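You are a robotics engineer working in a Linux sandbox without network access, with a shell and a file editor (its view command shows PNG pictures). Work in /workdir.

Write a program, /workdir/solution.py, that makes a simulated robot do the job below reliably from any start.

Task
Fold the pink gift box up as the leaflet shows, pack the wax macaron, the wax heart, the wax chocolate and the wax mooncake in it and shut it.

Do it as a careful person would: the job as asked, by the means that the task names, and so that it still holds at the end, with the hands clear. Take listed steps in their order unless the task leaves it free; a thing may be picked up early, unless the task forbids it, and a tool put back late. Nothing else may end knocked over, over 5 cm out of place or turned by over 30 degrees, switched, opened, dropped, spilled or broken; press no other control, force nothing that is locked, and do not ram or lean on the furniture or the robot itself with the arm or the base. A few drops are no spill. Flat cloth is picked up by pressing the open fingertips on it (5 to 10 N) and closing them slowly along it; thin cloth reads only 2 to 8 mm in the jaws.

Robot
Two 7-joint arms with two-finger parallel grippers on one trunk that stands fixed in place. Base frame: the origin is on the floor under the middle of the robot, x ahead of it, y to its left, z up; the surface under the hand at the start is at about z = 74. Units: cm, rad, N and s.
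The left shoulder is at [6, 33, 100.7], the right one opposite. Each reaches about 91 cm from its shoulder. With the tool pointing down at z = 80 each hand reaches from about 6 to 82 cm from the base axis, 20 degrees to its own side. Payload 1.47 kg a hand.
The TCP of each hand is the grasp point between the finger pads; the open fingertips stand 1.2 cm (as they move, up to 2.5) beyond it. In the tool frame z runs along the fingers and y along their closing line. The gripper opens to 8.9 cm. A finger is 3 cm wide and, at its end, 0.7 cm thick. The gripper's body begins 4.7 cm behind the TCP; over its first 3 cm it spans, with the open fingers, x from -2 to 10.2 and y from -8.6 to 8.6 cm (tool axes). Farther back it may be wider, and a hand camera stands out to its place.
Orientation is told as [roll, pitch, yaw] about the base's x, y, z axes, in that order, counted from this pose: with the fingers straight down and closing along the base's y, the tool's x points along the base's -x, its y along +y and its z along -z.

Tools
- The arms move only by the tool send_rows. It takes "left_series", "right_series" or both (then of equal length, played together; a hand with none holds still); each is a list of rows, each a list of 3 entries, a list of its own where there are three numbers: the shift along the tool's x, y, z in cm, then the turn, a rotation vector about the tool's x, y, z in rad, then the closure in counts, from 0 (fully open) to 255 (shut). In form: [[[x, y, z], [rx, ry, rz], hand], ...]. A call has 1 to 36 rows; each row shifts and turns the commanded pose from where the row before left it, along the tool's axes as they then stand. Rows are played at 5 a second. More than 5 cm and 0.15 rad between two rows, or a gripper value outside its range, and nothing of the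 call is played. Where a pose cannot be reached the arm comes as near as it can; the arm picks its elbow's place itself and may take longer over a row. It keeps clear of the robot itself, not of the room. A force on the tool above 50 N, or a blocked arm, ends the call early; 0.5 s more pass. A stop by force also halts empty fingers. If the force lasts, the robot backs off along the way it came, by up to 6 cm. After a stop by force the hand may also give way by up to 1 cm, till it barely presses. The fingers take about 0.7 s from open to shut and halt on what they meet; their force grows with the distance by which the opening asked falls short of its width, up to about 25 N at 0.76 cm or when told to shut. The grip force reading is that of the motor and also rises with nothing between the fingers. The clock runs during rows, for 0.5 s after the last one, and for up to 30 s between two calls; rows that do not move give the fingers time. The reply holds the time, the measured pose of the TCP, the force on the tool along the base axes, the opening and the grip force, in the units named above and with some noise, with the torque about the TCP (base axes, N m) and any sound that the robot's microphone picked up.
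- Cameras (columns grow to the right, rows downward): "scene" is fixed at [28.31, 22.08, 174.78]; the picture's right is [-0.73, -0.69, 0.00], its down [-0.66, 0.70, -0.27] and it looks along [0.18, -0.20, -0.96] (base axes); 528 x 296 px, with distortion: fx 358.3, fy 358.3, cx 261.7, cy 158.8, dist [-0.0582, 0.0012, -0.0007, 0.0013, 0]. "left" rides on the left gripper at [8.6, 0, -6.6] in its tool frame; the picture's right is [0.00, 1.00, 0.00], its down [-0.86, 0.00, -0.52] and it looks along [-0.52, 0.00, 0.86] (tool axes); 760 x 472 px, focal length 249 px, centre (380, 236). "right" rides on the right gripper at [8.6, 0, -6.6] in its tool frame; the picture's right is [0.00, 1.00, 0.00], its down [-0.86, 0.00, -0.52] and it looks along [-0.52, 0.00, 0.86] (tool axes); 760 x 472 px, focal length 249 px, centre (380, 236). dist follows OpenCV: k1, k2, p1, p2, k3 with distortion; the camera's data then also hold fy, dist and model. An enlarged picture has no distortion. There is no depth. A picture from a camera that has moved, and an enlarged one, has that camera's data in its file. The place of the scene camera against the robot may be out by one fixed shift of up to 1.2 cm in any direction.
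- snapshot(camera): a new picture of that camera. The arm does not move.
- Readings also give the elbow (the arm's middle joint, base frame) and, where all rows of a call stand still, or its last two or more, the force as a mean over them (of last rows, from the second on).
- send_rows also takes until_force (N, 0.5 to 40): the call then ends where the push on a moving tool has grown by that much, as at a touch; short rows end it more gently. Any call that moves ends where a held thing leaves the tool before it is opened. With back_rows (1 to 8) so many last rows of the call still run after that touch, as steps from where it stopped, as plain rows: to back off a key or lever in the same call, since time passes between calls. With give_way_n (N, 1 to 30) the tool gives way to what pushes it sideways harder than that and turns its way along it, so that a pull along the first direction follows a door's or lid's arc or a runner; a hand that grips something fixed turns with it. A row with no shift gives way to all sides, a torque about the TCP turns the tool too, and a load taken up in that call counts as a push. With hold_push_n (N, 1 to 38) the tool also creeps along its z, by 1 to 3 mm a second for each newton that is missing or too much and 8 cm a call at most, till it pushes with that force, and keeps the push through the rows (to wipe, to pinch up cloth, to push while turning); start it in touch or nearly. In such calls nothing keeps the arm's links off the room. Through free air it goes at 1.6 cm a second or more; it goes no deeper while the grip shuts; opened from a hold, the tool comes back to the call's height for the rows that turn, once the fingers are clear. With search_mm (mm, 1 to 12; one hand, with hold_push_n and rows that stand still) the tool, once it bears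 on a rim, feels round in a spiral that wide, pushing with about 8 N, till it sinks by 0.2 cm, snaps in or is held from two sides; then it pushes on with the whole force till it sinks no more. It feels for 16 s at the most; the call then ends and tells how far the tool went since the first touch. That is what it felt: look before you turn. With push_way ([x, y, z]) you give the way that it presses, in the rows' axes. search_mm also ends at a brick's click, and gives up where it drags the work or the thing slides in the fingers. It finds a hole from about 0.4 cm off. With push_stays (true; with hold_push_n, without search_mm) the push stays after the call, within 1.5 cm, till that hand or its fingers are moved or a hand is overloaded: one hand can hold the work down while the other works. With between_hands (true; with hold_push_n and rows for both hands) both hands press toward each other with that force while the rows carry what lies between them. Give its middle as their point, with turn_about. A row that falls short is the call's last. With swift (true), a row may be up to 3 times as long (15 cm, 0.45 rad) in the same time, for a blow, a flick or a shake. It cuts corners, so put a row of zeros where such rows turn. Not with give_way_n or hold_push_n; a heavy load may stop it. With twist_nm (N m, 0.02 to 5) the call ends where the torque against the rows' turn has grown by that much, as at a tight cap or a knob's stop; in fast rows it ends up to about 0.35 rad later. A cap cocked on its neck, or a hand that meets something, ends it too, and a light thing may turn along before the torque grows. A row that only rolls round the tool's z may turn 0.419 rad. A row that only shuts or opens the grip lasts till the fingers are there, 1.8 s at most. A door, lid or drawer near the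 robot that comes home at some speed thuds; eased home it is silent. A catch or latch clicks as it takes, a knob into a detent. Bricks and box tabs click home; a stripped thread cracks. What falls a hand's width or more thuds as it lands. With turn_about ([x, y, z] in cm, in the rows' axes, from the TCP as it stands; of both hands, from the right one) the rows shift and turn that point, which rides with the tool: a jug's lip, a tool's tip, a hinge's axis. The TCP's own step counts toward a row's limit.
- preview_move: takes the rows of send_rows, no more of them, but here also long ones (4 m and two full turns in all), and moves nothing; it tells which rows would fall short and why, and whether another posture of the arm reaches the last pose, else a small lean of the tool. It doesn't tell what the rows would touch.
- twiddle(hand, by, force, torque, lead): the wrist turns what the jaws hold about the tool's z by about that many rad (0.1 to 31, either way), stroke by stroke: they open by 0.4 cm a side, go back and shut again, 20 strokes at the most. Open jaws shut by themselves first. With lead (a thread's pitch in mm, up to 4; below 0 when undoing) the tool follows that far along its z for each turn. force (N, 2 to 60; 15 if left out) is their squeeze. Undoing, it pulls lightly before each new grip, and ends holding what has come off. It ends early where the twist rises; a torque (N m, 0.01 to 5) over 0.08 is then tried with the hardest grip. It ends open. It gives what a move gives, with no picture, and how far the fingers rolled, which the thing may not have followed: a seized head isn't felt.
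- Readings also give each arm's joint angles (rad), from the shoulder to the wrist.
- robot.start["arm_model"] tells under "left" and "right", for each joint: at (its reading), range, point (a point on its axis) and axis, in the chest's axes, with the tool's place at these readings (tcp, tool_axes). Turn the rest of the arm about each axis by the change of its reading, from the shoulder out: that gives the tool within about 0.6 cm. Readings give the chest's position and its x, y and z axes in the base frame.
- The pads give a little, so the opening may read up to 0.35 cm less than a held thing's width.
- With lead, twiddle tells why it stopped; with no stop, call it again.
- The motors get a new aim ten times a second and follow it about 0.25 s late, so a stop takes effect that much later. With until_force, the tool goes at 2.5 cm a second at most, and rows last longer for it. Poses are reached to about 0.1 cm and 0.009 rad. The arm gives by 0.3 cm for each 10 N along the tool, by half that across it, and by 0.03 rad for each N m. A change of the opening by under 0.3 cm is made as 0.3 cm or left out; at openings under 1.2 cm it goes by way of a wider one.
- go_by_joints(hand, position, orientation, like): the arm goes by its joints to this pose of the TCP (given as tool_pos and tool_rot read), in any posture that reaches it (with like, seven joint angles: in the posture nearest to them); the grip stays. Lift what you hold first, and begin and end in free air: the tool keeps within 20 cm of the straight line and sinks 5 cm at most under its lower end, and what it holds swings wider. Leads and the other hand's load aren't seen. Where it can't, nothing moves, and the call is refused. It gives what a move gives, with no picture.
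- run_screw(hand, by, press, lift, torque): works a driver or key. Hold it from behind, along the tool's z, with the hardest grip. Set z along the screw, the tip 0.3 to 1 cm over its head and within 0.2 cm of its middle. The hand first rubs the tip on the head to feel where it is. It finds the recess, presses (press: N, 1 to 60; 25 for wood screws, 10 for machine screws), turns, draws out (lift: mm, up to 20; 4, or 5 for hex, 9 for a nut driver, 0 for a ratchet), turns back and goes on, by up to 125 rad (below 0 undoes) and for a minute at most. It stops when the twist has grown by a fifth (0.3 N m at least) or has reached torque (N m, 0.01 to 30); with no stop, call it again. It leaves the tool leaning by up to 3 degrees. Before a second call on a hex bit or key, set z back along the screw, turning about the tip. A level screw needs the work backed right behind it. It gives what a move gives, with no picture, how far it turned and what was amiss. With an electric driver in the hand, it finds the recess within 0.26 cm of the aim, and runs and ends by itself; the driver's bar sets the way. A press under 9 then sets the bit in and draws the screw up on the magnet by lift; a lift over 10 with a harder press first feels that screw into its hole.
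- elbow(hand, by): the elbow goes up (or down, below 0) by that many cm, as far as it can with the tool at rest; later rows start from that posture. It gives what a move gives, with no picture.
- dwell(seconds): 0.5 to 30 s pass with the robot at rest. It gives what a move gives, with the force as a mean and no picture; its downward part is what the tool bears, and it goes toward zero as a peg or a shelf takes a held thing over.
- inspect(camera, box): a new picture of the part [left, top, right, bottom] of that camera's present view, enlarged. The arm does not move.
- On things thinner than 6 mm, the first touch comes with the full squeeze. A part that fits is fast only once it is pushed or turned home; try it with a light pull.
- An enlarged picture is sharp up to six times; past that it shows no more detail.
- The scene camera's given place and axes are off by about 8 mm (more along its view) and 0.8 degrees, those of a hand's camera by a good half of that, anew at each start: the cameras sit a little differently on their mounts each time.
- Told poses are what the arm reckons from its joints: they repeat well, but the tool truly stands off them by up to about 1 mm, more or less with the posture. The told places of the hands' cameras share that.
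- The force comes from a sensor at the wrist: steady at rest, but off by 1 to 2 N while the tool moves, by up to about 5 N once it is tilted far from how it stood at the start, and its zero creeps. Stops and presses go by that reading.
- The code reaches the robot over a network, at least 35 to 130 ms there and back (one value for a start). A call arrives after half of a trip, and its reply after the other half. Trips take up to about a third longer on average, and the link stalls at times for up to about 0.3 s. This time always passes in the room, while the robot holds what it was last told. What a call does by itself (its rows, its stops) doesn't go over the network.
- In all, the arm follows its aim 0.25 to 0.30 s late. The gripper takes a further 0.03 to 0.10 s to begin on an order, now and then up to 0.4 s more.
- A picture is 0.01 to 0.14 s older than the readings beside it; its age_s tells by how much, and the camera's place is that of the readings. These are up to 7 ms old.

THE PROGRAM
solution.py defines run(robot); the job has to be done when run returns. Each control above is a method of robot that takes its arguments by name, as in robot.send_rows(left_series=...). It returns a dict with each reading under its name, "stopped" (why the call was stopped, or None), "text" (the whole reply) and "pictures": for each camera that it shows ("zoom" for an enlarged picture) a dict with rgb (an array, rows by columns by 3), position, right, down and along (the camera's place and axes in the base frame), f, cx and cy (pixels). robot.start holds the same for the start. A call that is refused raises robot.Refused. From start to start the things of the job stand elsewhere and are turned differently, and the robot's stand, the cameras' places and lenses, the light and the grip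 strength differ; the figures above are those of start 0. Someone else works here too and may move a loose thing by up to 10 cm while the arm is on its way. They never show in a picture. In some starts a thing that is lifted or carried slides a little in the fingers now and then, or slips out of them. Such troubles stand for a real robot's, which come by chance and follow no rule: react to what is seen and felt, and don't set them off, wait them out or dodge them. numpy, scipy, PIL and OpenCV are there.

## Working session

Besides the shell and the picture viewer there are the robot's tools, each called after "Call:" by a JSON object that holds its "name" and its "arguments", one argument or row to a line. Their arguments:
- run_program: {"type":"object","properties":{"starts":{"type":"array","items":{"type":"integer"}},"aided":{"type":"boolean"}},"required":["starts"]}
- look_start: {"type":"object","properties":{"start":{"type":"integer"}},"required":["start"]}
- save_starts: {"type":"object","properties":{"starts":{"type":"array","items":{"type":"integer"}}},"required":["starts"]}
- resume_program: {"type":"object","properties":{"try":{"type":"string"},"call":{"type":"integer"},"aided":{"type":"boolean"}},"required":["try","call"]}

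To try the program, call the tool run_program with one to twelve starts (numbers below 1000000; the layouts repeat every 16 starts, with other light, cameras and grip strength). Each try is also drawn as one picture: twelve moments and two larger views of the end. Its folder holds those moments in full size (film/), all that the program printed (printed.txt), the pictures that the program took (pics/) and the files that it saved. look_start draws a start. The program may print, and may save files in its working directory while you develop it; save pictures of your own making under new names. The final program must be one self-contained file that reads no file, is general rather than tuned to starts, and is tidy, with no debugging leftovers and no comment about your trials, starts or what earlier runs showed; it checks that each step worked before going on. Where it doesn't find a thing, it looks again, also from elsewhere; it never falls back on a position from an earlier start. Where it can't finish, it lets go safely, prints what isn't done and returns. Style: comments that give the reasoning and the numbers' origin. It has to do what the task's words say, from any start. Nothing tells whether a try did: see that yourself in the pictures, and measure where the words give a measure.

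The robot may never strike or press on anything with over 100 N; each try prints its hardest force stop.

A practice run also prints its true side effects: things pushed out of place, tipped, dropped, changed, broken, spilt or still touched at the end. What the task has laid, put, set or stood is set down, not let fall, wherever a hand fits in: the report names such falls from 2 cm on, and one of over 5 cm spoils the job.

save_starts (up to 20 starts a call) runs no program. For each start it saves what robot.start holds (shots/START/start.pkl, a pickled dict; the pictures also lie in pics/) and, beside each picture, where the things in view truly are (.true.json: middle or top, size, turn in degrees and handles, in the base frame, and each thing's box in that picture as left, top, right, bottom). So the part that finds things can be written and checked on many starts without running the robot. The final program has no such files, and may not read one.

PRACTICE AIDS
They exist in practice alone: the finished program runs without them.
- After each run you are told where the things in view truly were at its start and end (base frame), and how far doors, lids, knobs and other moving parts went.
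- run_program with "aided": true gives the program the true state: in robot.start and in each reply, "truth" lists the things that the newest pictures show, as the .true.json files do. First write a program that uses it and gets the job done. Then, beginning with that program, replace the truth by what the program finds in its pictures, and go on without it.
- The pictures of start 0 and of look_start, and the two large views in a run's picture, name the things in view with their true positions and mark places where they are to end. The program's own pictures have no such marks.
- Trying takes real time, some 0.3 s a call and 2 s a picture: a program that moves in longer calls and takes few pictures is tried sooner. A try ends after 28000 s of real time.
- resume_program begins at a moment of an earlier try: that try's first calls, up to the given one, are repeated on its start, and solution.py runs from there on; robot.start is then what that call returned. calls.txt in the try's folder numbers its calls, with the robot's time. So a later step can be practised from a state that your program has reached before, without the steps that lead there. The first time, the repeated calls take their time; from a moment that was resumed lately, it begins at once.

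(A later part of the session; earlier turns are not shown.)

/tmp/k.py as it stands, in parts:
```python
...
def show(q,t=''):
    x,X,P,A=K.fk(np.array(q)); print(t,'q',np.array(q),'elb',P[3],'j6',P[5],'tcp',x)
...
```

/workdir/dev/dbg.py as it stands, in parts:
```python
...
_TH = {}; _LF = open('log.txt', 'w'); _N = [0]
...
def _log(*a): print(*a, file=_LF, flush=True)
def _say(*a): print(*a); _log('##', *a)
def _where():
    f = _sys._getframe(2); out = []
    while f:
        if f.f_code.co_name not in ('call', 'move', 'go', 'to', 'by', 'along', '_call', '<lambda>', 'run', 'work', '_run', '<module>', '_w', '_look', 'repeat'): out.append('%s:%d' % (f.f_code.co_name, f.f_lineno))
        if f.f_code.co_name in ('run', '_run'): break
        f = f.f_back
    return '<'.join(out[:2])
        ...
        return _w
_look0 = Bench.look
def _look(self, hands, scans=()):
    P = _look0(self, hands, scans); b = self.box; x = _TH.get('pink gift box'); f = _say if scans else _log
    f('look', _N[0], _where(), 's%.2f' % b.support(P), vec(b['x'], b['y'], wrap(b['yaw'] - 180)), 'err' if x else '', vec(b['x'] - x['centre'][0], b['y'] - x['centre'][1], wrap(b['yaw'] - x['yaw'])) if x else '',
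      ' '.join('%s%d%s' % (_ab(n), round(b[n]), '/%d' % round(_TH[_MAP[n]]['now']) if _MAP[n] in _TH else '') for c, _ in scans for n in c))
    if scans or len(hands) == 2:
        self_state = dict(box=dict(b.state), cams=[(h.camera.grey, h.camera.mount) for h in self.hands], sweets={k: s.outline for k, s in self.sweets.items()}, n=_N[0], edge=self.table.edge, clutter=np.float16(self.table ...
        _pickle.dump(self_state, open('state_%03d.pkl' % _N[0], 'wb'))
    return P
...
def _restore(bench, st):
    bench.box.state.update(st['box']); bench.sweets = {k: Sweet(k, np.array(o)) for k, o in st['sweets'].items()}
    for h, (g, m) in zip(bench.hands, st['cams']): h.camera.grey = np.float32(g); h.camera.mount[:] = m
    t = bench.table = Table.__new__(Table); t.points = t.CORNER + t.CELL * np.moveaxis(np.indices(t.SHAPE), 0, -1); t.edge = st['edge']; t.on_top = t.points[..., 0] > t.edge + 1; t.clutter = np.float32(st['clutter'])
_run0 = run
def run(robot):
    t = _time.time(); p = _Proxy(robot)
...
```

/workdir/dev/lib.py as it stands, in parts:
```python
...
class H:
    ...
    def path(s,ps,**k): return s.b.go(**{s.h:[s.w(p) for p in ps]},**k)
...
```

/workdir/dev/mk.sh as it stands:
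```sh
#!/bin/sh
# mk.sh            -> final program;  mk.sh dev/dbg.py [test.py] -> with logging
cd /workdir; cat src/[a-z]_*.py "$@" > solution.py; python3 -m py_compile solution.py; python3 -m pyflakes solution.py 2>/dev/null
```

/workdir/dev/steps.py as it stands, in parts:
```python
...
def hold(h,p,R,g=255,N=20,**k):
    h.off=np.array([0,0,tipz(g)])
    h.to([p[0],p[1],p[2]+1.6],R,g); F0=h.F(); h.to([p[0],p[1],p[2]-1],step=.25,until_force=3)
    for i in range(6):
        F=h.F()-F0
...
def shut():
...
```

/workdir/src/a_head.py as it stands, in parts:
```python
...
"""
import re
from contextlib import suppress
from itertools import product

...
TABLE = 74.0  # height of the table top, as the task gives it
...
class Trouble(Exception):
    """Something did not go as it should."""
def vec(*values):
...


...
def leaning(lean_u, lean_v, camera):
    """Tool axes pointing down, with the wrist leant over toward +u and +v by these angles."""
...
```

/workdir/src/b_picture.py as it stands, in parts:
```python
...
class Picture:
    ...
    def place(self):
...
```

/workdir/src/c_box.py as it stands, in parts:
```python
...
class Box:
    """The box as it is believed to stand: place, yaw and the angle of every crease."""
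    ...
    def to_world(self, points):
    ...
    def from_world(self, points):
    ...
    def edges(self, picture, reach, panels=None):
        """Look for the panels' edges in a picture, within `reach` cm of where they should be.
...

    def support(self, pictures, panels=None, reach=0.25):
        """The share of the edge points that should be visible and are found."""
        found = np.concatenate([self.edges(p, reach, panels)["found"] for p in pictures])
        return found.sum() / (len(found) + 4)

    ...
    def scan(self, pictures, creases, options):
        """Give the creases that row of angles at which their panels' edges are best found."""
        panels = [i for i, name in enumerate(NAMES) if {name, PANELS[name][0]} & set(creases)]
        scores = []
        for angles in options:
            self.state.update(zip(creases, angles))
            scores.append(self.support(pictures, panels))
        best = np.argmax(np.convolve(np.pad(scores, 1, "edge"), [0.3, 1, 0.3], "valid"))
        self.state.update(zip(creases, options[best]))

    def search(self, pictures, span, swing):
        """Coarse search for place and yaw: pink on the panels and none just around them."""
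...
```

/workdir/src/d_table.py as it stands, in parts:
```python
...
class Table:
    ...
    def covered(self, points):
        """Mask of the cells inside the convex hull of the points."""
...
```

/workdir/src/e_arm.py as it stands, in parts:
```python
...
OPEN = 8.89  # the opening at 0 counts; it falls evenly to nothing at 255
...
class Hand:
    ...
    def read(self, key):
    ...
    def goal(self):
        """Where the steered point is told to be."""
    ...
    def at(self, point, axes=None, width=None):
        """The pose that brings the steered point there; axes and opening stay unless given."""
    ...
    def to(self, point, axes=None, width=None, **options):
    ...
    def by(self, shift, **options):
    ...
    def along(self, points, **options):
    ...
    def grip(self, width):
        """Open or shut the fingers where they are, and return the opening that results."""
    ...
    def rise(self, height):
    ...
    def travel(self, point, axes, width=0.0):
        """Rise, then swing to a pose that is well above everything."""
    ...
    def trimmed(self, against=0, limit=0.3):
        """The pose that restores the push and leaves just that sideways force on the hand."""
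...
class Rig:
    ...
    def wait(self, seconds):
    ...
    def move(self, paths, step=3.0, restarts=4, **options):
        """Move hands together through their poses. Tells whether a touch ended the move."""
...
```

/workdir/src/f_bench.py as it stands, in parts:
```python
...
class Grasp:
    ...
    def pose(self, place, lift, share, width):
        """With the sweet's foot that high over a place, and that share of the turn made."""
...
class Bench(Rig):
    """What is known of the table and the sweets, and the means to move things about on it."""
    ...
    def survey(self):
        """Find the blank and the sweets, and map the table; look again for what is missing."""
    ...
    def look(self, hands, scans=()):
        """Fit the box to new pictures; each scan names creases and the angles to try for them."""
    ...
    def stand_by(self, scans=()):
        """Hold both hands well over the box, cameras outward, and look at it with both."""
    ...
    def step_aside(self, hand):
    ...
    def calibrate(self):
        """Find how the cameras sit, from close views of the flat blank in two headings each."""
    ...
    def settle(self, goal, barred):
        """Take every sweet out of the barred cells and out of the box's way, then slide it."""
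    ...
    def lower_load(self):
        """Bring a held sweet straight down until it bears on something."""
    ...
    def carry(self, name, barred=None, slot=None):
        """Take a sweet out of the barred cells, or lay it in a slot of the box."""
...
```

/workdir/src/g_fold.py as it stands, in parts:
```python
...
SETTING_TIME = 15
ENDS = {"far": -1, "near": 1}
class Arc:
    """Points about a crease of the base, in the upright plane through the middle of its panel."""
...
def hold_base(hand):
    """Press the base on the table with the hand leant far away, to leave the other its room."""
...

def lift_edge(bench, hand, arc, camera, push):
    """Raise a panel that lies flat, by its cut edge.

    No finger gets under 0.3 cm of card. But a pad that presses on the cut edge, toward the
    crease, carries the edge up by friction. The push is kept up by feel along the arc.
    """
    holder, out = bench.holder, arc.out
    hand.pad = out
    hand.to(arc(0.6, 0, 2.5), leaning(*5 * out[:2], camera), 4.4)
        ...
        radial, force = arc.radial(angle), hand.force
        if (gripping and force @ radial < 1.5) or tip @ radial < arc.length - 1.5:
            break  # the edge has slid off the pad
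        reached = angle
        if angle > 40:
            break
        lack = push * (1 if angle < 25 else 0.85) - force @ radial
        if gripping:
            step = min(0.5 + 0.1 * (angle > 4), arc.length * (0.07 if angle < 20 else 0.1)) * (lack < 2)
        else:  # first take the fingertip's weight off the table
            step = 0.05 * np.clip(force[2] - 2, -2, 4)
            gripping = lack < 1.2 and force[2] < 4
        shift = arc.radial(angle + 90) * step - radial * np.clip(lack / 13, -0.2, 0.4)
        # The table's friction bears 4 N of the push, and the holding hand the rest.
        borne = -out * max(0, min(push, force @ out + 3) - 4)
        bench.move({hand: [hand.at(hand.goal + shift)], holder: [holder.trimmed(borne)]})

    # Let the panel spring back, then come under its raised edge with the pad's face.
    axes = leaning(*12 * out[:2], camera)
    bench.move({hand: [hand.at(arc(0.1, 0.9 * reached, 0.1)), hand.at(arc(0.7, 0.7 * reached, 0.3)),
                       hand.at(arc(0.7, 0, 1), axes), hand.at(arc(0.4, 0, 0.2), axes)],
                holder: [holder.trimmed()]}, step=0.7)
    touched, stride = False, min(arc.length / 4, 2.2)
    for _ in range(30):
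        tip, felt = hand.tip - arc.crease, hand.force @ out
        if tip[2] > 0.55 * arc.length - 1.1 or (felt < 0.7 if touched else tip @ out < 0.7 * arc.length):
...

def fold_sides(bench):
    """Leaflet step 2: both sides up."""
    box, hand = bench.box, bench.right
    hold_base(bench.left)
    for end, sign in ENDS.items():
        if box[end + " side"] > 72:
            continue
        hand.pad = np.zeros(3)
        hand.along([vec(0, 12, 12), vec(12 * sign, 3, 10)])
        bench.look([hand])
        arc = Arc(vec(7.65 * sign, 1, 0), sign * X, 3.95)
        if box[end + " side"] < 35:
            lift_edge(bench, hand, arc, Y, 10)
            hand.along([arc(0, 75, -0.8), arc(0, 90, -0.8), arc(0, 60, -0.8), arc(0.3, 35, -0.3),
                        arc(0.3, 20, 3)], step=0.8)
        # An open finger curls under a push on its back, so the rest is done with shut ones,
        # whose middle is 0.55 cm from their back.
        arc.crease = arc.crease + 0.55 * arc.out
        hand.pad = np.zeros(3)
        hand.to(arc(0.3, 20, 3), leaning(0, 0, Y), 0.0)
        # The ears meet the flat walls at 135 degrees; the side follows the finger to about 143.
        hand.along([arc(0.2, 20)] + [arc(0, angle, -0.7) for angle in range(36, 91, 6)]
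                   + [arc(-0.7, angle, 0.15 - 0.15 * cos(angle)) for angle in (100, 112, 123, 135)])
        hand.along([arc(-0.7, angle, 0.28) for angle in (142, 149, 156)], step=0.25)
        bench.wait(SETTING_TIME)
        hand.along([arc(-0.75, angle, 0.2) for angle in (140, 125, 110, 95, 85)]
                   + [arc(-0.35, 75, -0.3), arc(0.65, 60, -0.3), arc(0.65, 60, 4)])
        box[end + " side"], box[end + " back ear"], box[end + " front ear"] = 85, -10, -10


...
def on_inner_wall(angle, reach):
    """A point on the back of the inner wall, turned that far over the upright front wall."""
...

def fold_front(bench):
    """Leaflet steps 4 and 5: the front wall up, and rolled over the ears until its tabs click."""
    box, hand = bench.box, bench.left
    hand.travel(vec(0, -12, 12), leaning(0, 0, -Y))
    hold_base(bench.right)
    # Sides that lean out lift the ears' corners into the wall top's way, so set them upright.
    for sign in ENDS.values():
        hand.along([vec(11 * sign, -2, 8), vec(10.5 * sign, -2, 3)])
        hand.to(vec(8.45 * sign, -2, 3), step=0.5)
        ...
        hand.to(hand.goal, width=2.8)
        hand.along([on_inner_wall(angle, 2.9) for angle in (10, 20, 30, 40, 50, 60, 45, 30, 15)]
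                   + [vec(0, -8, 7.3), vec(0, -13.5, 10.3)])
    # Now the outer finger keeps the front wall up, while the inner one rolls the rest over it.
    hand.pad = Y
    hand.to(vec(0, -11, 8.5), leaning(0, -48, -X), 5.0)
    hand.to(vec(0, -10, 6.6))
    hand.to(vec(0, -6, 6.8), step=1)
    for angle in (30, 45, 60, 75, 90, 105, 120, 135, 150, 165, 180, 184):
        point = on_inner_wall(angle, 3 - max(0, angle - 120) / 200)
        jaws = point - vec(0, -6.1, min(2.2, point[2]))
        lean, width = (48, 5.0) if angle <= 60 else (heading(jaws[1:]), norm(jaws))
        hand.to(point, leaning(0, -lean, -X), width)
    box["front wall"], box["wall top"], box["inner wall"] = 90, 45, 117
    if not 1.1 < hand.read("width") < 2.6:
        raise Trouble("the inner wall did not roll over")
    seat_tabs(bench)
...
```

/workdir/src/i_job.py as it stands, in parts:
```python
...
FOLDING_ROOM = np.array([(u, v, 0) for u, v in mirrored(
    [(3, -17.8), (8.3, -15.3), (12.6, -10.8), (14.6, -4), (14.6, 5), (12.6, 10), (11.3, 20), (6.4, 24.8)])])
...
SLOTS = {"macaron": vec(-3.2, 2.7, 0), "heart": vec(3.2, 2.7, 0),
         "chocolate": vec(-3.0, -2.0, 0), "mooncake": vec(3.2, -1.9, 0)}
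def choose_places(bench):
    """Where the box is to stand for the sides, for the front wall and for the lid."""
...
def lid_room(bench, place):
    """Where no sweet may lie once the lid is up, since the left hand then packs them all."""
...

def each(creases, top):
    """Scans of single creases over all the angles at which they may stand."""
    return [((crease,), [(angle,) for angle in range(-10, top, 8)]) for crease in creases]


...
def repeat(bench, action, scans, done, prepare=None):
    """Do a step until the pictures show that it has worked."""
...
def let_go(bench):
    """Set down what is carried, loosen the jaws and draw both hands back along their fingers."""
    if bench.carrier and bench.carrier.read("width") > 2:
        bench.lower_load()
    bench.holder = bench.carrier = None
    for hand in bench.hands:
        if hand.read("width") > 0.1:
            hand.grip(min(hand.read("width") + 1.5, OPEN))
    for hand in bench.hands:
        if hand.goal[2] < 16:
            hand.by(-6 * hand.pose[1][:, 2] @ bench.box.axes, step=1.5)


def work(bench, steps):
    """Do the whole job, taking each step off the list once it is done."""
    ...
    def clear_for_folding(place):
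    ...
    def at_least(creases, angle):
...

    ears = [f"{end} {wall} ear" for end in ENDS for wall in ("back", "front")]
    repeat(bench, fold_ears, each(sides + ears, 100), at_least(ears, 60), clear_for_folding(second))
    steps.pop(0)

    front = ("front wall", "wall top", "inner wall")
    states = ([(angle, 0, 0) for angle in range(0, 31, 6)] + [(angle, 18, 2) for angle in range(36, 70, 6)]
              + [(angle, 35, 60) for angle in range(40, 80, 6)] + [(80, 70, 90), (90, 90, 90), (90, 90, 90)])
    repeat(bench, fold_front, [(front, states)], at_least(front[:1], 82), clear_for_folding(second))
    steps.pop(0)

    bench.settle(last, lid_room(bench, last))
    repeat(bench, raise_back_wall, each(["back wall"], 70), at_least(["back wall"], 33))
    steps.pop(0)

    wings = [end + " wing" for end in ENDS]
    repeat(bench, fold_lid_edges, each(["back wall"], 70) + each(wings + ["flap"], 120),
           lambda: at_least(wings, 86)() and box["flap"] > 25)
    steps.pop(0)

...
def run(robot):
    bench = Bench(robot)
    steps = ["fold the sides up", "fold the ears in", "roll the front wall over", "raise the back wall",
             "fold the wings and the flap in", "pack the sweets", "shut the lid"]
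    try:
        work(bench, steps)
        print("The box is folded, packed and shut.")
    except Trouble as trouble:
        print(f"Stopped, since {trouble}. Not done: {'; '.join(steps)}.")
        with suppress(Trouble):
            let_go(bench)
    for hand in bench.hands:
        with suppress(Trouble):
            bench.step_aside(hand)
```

```bash
cd /workdir && ls runs/065_start2/pics | head -8; python3 - <<'E'
p='src/g_fold.py'; s=open(p).read()
old=s[s.index("    # Let the panel spring back, then come under"):s.index("def fold_sides")]
new='''    # Let the panel spring back, then come under its raised edge with the pad's face. Each
    # pass leaves the edge higher, and so gives the next one a safer hold.
    axes, stride = leaning(*12 * out[:2], camera), min(arc.length / 4, 2.2)
    for _ in range(passes):
        away = [arc(0.1, 0.9 * reached, 0.1), arc(0.7, 0.7 * reached, 0.3)]
        bench.move({hand: [*map(hand.at, away), hand.at(arc(0.7, 0, 1), axes), hand.at(arc(0.4, 0, 0.2), axes)],
                    holder: [holder.trimmed()]}, step=0.7)
        touched, reached = False, 27
        for _ in range(30):
            tip, felt = hand.tip - arc.crease, hand.force @ out
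            if tip[2] > 0.55 * arc.length - 1.1 or (felt < 0.7 if touched else tip @ out < 0.7 * arc.length):
                break
            touched |= felt > 2
            inward = np.clip((0.65 * push - felt) / 15 + 0.12 * stride * touched, 0, 0.5 * stride)
            hand.by(0.28 * stride * touched * Z - inward * out)
        if passes > 1:
            bench.wait(SETTING_TIME / 3)


'''
s=s.replace(old,new).replace("def lift_edge(bench, hand, arc, camera, push):","def lift_edge(bench, hand, arc, camera, push, passes=1):")
s=s.replace("min(0.5 + 0.1 * (angle > 4), arc.length","min(0.5, arc.length")
old=s[s.index("def fold_front(bench):"):s.index("    for angle in (30, 45, 60, 75, 90, 105, 120, 135, 150, 165, 180, 184):")]
new='''def raise_front(bench):
    """Leaflet step 4: the front wall up."""
    hand, arc = bench.left, Arc(-5.9 * Y, -Y, 8.3)
    hand.travel(vec(0, -14, 10), leaning(0, 0, -X))
    hold_base(bench.right)
    bench.look([hand])
    # Its three panels buckle upward at 6 N.
    lift_edge(bench, hand, arc, -X, 6.5, passes=2)
    hand.along([arc(0, angle, -1) + 0.25 * min(1, 3 - angle / 30) * Y for angle in range(38, 91, 4)])
    # The same pad starts the two upper creases, which the jaws alone could not.
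    hand.to(hand.goal, width=2.8)
    hand.along([on_inner_wall(angle, 2.9) for angle in (10, 20, 30, 40, 50, 60, 45, 30, 15)]
               + [vec(0, -8, 7.3), vec(0, -13.5, 10.3)])
    bench.box["front wall"], bench.box["wall top"] = 47, 17


def roll_front(bench):
    """Leaflet step 5: the front wall rolled over the ears until its tabs click."""
    box, hand = bench.box, bench.left
    hand.travel(vec(0, -12, 12), leaning(0, 0, -Y))
    hold_base(bench.right)
    # Sides that lean out lift the ears' corners into the wall top's way, so set them upright.
    for sign in ENDS.values():
        hand.along([vec(11 * sign, -2, 10), vec(10.5 * sign, -2, 3)])
        hand.to(vec(8.45 * sign, -2, 3), step=0.5)
        hand.along([vec(10.5 * sign, -2, 3), vec(10.5 * sign, -2, 10)], step=1.5)
    hand.to(vec(0, -14, 11), leaning(0, 0, -X))
    bench.look([hand])
    # The inner finger brings the wall up again. Then the outer one keeps it upright, while
    # the inner one rolls the rest over it.
    arc = Arc(-5.9 * Y, -Y, 7.0)
    hand.pad = Y
    hand.to(arc(2.5, 40, 2), leaning(0, -48, -X), 2.5)
    hand.along([arc(2, 33), arc(0, 40), arc(0, 55), arc(0, 70)])
    hand.to(vec(0, -6, 6.8), width=5.0, step=1)
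'''
s=s.replace(old,new); open(p,'w').write(s)

p='src/i_job.py'; s=open(p).read()
old=s[s.index("    repeat(bench, fold_front,"):s.index("    bench.settle(last, lid_room")]
new='''    repeat(bench, raise_front, [(front, states)], at_least(front[:1], 35), clear_for_folding(second))
    steps.pop(0)
    repeat(bench, roll_front, [(front, states)], at_least(front[:1], 82), clear_for_folding(second))
    steps.pop(0)

'''
s=s.replace(old,new).replace('"roll the front wall over", ','"raise the front wall", "roll it over", ')
s=s.replace('''    bench.holder = bench.carrier = None
''','''    if bench.holder:
        bench.holder.rise(bench.holder.goal[2] + 2.5)
    bench.carrier = None
''')
open(p,'w').write(s)

p='dev/dbg.py'; s=open(p).read()
s=s.replace("    P = _look0(self, hands, scans); b = self.box;","""    before = dict(self.box.state); n0 = _N[0]
    try: P = _look0(self, hands, scans)
    finally:
        _LOOKS.append(dict(n=n0, hands=[h.name for h in hands], before=before, after=dict(self.box.state), scans=scans, where=_where(), cams={h.name: (h.camera.grey, h.camera.mount.copy()) for h in self.hands}, truth={k: dict(v) for k, v in _TH.items() if 'gift' in k or 'wax' in k}))
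        _pickle.dump(_LOOKS, open('looks.pkl', 'wb'))
    b = self.box;""").replace("_look0 = Bench.look","_look0 = Bench.look; _LOOKS = []")
open(p,'w').write(s)
E
head -c 600 runs/065_start2/calls.txt; ls runs/065_start2/*.pkl
```

```text
000_left.json
000_left.png
000_right.json
000_right.png
000_scene.json
000_scene.png
006_left.json
006_left.png
1 1.2 s go_by_joints
2 2.5 s send_rows
3 4.0 s go_by_joints
4 5.4 s send_rows
5 5.4 s snapshot
6 5.5 s snapshot
7 7.9 s go_by_joints
8 10.3 s go_by_joints
9 10.3 s snapshot
10 10.4 s snapshot
11 17.6 s go_by_joints
12 20.5 s go_by_joints
13 21.8 s send_rows
14 21.9 s snapshot
15 23.4 s send_rows
16 25.4 s send_rows
17 26.2 s send_rows
18 28.3 s send_rows
19 29.0 s send_rows
20 30.3 s send_rows
21 32.6 s go_by_joints
22 34.0 s send_rows
23 37.0 s go_by_joints
24 37.0 s snapshot
25 37.1 s snapshot
26 38.4 s send_rows
27 41.4 s go_by_joints
28 43.7 s go_by_joints
29 45.0 s send_rows
30 45.1 s snaruns/065_start2/state_025.pkl
runs/065_start2/state_041.pkl
runs/065_start2/state_045.pkl
runs/065_start2/state_049.pkl
runs/065_start2/state_121.pkl
runs/065_start2/state_157.pkl
runs/065_start2/state_226.pkl
runs/065_start2/state_242.pkl
runs/065_start2/state_314.pkl
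runs/065_start2/state_330.pkl
runs/065_start2/state_371.pkl
runs/065_start2/state_387.pkl
runs/065_start2/state_431.pkl
```

```bash
cd /workdir && python3 - <<'E'
p='src/i_job.py'; s=open(p).read()
a=s.index("def each(creases, top):"); 
new='''def clear_for_folding(bench, place):
    bench.settle(place, bench.table.covered(place.to_world(FOLDING_ROOM)) > 0)


def clear_for_lid(bench, place):
    if bench.box["back wall"] < 15:  # a raised one is in the way of the fingers that slide the box
        bench.settle(place, lid_room(bench, place))


def pack(bench):
    for name, slot in SLOTS.items():
        if not is_packed(bench, name):
            bench.carry(name, slot=slot)


def is_packed(bench, name):
    """Within the wings and the flap, as last seen."""
    sweet = bench.sweets[name]
    u, v, _ = bench.box.from_world(vec(*sweet.centre, TABLE))
    return abs(u) < 4.6 and -2.9 < v < 4.0


def each(creases, top):
    """Scans of single creases over all the angles at which they may stand."""
    return [((crease,), [(angle,) for angle in range(-10, top, 8)]) for crease in creases]


def at_least(creases, angle):
    return lambda bench: min(bench.box[crease] for crease in creases) > angle


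SIDES, WINGS = [end + " side" for end in ENDS], [end + " wing" for end in ENDS]
EARS = [f"{end} {wall} ear" for end in ENDS for wall in ("back", "front")]
# Panels that hang together are scanned together, over the shapes that they may be left in.
FRONT_SCAN = (("front wall", "wall top", "inner wall"),
              [(angle, 0, 0) for angle in range(0, 31, 6)]
              + [(angle, 18, 2) for angle in range(36, 70, 6)]
              + [(angle, 35, 65) for angle in range(40, 80, 6)] + [(90, 90, 90)] * 2)
LID_SCAN = (("back wall", "lid", "flap"),
            [(np.interp(angle, [0, 40, 93], [42, 60, 87]), angle,
              np.interp(angle, [0, 60, 93], [38, 50, 86])) for angle in (*range(0, 91, 6), 93, 93)])

# Each step: its words, what is cleared first and for which of the box's places, the work,
# the creases to measure afterwards, and the check on what the pictures then show.
Step = namedtuple("Step", "words clear place work scans done")
STEPS = [
    Step("fold the sides up", clear_for_folding, 0, fold_sides, each(SIDES, 100),
         at_least(SIDES, 72)),
    Step("fold the ears in", clear_for_folding, 1, fold_ears, each(SIDES + EARS, 100),
         at_least(EARS, 60)),
    Step("raise the front wall", clear_for_folding, 1, raise_front, [FRONT_SCAN],
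         at_least(["front wall"], 35)),
    Step("roll it over", clear_for_folding, 1, roll_front, [FRONT_SCAN],
         at_least(["front wall"], 82)),
    Step("raise the back wall", clear_for_lid, 2, raise_back_wall, each(["back wall"], 70),
         at_least(["back wall"], 33)),
    Step("fold the wings and the flap in", None, None, fold_lid_edges,
         each(["back wall"], 70) + each(WINGS + ["flap"], 120),
         lambda bench: at_least(WINGS, 86)(bench) and bench.box["flap"] > 25),
    Step("pack the sweets", None, None, pack, (),
         lambda bench: all(is_packed(bench, name) for name in SLOTS)),
    Step("shut the lid", None, None, shut_lid, [LID_SCAN],
         lambda bench: abs(bench.box["back wall"] + bench.box["lid"] - 180) < 6),
]


def let_go(bench):
    """Set down what is carried, loosen the jaws and draw both hands back along their fingers."""
    if bench.carrier and bench.carrier.read("width") > 2:
        bench.lower_load()
    bench.carrier = None
    if bench.holder:
        bench.holder.rise(bench.holder.goal[2] + 2.5)
    for hand in bench.hands:
        if hand.read("width") > 0.1:
            hand.grip(min(hand.read("width") + 1.5, OPEN))
    for hand in bench.hands:
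        if hand.goal[2] < 16:
            hand.by(-6 * hand.pose[1][:, 2] @ bench.box.axes, step=1.5)


def do(bench, step, places):
    """Do a step until the pictures show that it has worked."""
    for _ in range(4):
        try:
            if step.clear:
                step.clear(bench, places[step.place])
            step.work(bench)
            worked = True
        except Trouble as trouble:
            print("Trying again, since", trouble)
            let_go(bench)
            worked = False
        bench.stand_by(step.scans)
        if worked and step.done(bench):
            return
    raise Trouble("it did not work in four tries")


def run(robot):
    bench, due = Bench(robot), list(STEPS)
    try:
        bench.survey()
        places = choose_places(bench)
        clear_for_folding(bench, places[0])
        bench.calibrate()
        while due:
            do(bench, due[0], places)
            due.pop(0)
        print("The box is folded, packed and shut.")
    except Trouble as trouble:
        print(f"Stopped, since {trouble}. Not done: {'; '.join(step.words for step in due)}.")
        with suppress(Trouble):
            let_go(bench)
    for hand in bench.hands:
        with suppress(Trouble):
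            bench.step_aside(hand)
'''
open(p,'w').write(s[:a]+new)
p='src/a_head.py'; s=open(p).read()
s=s.replace("import re\n","import re\nfrom collections import namedtuple\n"); open(p,'w').write(s)
p='src/c_box.py'; s=open(p).read()
s=s.replace('''            scores.append(self.support(pictures, panels))
''','''            found = np.concatenate([self.edges(p, 0.25, panels)["found"] for p in pictures])
            scores.append(found.sum() - 0.5 * len(found))
''').replace('''    def support(self, pictures, panels=None, reach=0.25):
        """The share of the edge points that should be visible and are found."""
        found = np.concatenate([self.edges(p, reach, panels)["found"] for p in pictures])
''','''    def support(self, pictures):
        """The share of the edge points that should be visible and are found."""
        found = np.concatenate([self.edges(p, 0.25)["found"] for p in pictures])
''')
open(p,'w').write(s)
p='dev/dbg.py'; s=open(p).read()
s=s.replace("'_look', 'repeat')","'_look', 'do')")
s=s.replace("_run0 = run\n","""def _resume(robot, blob, first, last=99, pre=None):
    import base64, zlib
    bench = Bench(robot); _restore(bench, _pickle.loads(zlib.decompress(base64.b64decode(blob))))
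    _N[0] = _BASE
    for h in bench.hands:
        if h.pose[2] < 0.1: h.pose = *h.pose[:2], 0.0
    places = choose_places(bench) if _PLACES is None else [Box(x, y, 180) for x, y in _PLACES]
    if pre: pre(bench)
    try:
        for step in STEPS[first:last + 1]: do(bench, step, places)
    except Trouble as t: _say('STOPPED', t); let_go(bench)
    return bench
_run0 = run
""")
open(p,'w').write(s)
E
cat > dev/rs.py <<'E'
#!/usr/bin/env python3
"""rs.py RUN CALL FIRST [LAST] [extra.py]: build a solution that resumes from the state pickled at that call"""
import sys,glob,zlib,base64,re,os,ast
run,call,first=int(sys.argv[1]),int(sys.argv[2]),int(sys.argv[3]); last=int(sys.argv[4]) if len(sys.argv)>4 else 99
d=glob.glob('/workdir/runs/%03d_*'%run)[0]
blob=base64.b64encode(zlib.compress(open(d+'/state_%03d.pkl'%call,'rb').read())).decode()
m=re.search(r'places (\[.*\])',open(d+'/log.txt').read())
extra=open(sys.argv[5]).read() if len(sys.argv)>5 else '_pre = None\n'
open('/workdir/dev/_rs.py','w').write('\n_BASE=%d; _PLACES=%s\n_BLOB=%r\ndef _test(robot):\n    _log("## places", _PLACES); _resume(robot,_BLOB,%d,%d,_pre)\n'%(call,m[1] if m else None,blob,first,last)+extra)
os.system('sh /workdir/dev/mk.sh dev/dbg.py dev/_rs.py'); print(os.path.basename(d),call)
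E
python3 dev/rs.py 65 157 2
```

```text
065_start2 157
```

Call:
{"name": "resume_program", "arguments": {
  "try": "065_start2",
  "call": 157,
  "aided": true
}}

```text
start 2: the program ran to its end; ended at 910 s after 487 calls; force stops 0; side effects: none; picture: runs/066_start2/film.png
truly, at the start (base frame, cm): pink gift box middle [48.9, -6.1, 74.1], turned 177.0 degrees; wax macaron middle [53.3, 21.7, 75.0], turned -23.0 degrees; pink gift box inside top [48.9, -6.3, 74.3], turned 177.0 degrees; wax heart middle [69.8, 13.6, 74.9], turned -86.0 degrees; wax chocolate middle [51.3, -37.0, 74.8], turned 177.0 degrees; wax mooncake middle [69.6, -29.9, 74.9], turned -21.0 degrees; core pin middle [47.0, 30.5, 77.3], turned -90.0 degrees; pink gift box inner wall middle [49.5, 6.3, 74.1], turned to 0.0 degrees (shut 90.0, open 0.0); pink gift box right lid wing middle [39.5, -21.1, 74.1], turned to 0.0 degrees (shut 90.0, open 0.0); pink gift box wall top middle [49.4, 4.1, 74.1], turned to -0.0 degrees (shut 90.0, open 0.0); pink gift box right front ear middle [39.7, 2.4, 74.1], turned to -0.0 degrees (shut 90.0, open 0.0); pink gift box lid middle [48.1, -21.3, 74.1], turned to -0.0 degrees (shut 90.0, open 0.0); pink gift box front wall middle [49.3, 1.8, 74.1], turned to -0.0 degrees (shut 90.0, open 0.0); core pin middle [47.0, 34.5, 77.3], turned -90.0 degrees; pink gift box lid flap middle [47.7, -28.2, 74.1], turned to 0.0 degrees (shut 90.0, open 0.0); pink gift box right back ear middle [38.9, -13.4, 74.1], turned to 0.0 degrees (shut 90.0, open 0.0)
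truly, at the end (base frame, cm): pink gift box middle [50.5, 0.2, 74.1], turned -167.0 degrees; wax macaron middle [53.3, 21.7, 75.0], turned -23.0 degrees; pink gift box inside top [50.6, 0.0, 74.3], turned -167.0 degrees; wax heart middle [69.8, 13.6, 74.9], turned -86.0 degrees; wax mooncake middle [69.6, -29.9, 74.9], turned -21.0 degrees; pink gift box inner wall middle [49.0, 6.5, 78.8], turned to 43.9 degrees (shut 90.0, open 0.0); pink gift box wall top middle [48.6, 8.3, 77.5], turned to 56.3 degrees (shut 90.0, open 0.0); pink gift box right front ear middle [43.8, 4.7, 76.3], turned to 81.4 degrees (shut 90.0, open 0.0); pink gift box front wall middle [48.9, 7.1, 75.7], turned to 49.9 degrees (shut 90.0, open 0.0); pink gift box left front ear middle [54.4, 7.1, 76.3], turned to 82.5 degrees (shut 90.0, open 0.0); pink gift box right back ear middle [46.3, -7.8, 76.3], turned to 58.6 degrees (shut 90.0, open 0.0); pink gift box lid middle [54.0, -14.6, 74.2], turned to 0.0 degrees (shut 90.0, open 0.0); pink gift box right side middle [42.9, -1.7, 76.1], turned to 83.6 degrees (shut 90.0, open 0.0); pink gift box left back ear middle [57.5, -4.5, 76.3], turned to 73.6 degrees (shut 90.0, open 0.0); pink gift box back wall middle [52.3, -7.5, 74.2], turned to 0.0 degrees (shut 90.0, open 0.0); pink gift box right lid wing middle [45.7, -16.9, 74.2], turned to 0.3 degrees (shut 90.0, open 0.0)
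truly, parts that move: pink gift box inner wall turns from 90 (shut) to 0 (open) degrees: 0 at the start, -0.8 to 82.5 on the way, 43.9 at the end; pink gift box right lid wing turns from 90 (shut) to 0 (open) degrees: 0 at the start, 0 to 0.3 on the way, 0.3 at the end; pink gift box wall top turns from 90 (shut) to 0 (open) degrees: -0 at the start, -1.2 to 98.4 on the way, 56.3 at the end; pink gift box right front ear turns from 90 (shut) to 0 (open) degrees: -0 at the start, -26.3 to 97.8 on the way, 81.4 at the end; pink gift box lid turns from 90 (shut) to 0 (open) degrees: -0 at the start, -0.1 to 0.2 on the way, 0 at the end; pink gift box front wall turns from 90 (shut) to 0 (open) degrees: -0 at the start, -0 to 91.1 on the way, 49.9 at the end; pink gift box lid flap turns from 90 (shut) to 0 (open) degrees: 0 at the start, 0 to 0.2 on the way, 0.2 at the end; pink gift box right back ear turns from 90 (shut) to 0 (open) degrees: 0 at the start, -26.3 to 76.1 on the way, 58.6 at the end
look 213 stand_by:899<_resume:1779 s0.96 [51.18 -0.56 -1.1 ] err [-0.12  0.04 -0.1 ] fw48/46 wt14/13 iw-1/1
  ! 258 roll_front:1301<_resume:1779 stopped in row 1 (left hand): the held thing left the tool; the commanded pose is now the measured one
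Trying again, since the hand found nothing to press on
look 287 stand_by:899<_resume:1779 s0.81 [57.11  0.76  0.52] err [-0.09  0.06 -0.48] fw48/50 wt33/56 iw67/36
  ! 348 roll_front:1301<_resume:1779 stopped in row 1 (left hand): the held thing left the tool; the commanded pose is now the measured one
Trying again, since the hand found nothing to press on
look 377 stand_by:899<_resume:1779 s0.74 [57.06  1.02  2.93] err [-0.04  0.02 -0.07] fw47/50 wt37/56 iw66/41
look 476 stand_by:899<_resume:1779 s0.96 [54.03  0.36 28.53] err [-0.07  0.06 -0.47] fw48/50 wt36/56 iw67/44
Trying again, since the box could not be brought to a clear place
look 642 stand_by:899<_resume:1779 s0.93 [50.55  0.23 12.95] err [ 0.05  0.03 -0.05] fw49/50 wt38/56 iw69/44
STOPPED it did not work in four tries
end calls 644 clock 910.1 real 537
```

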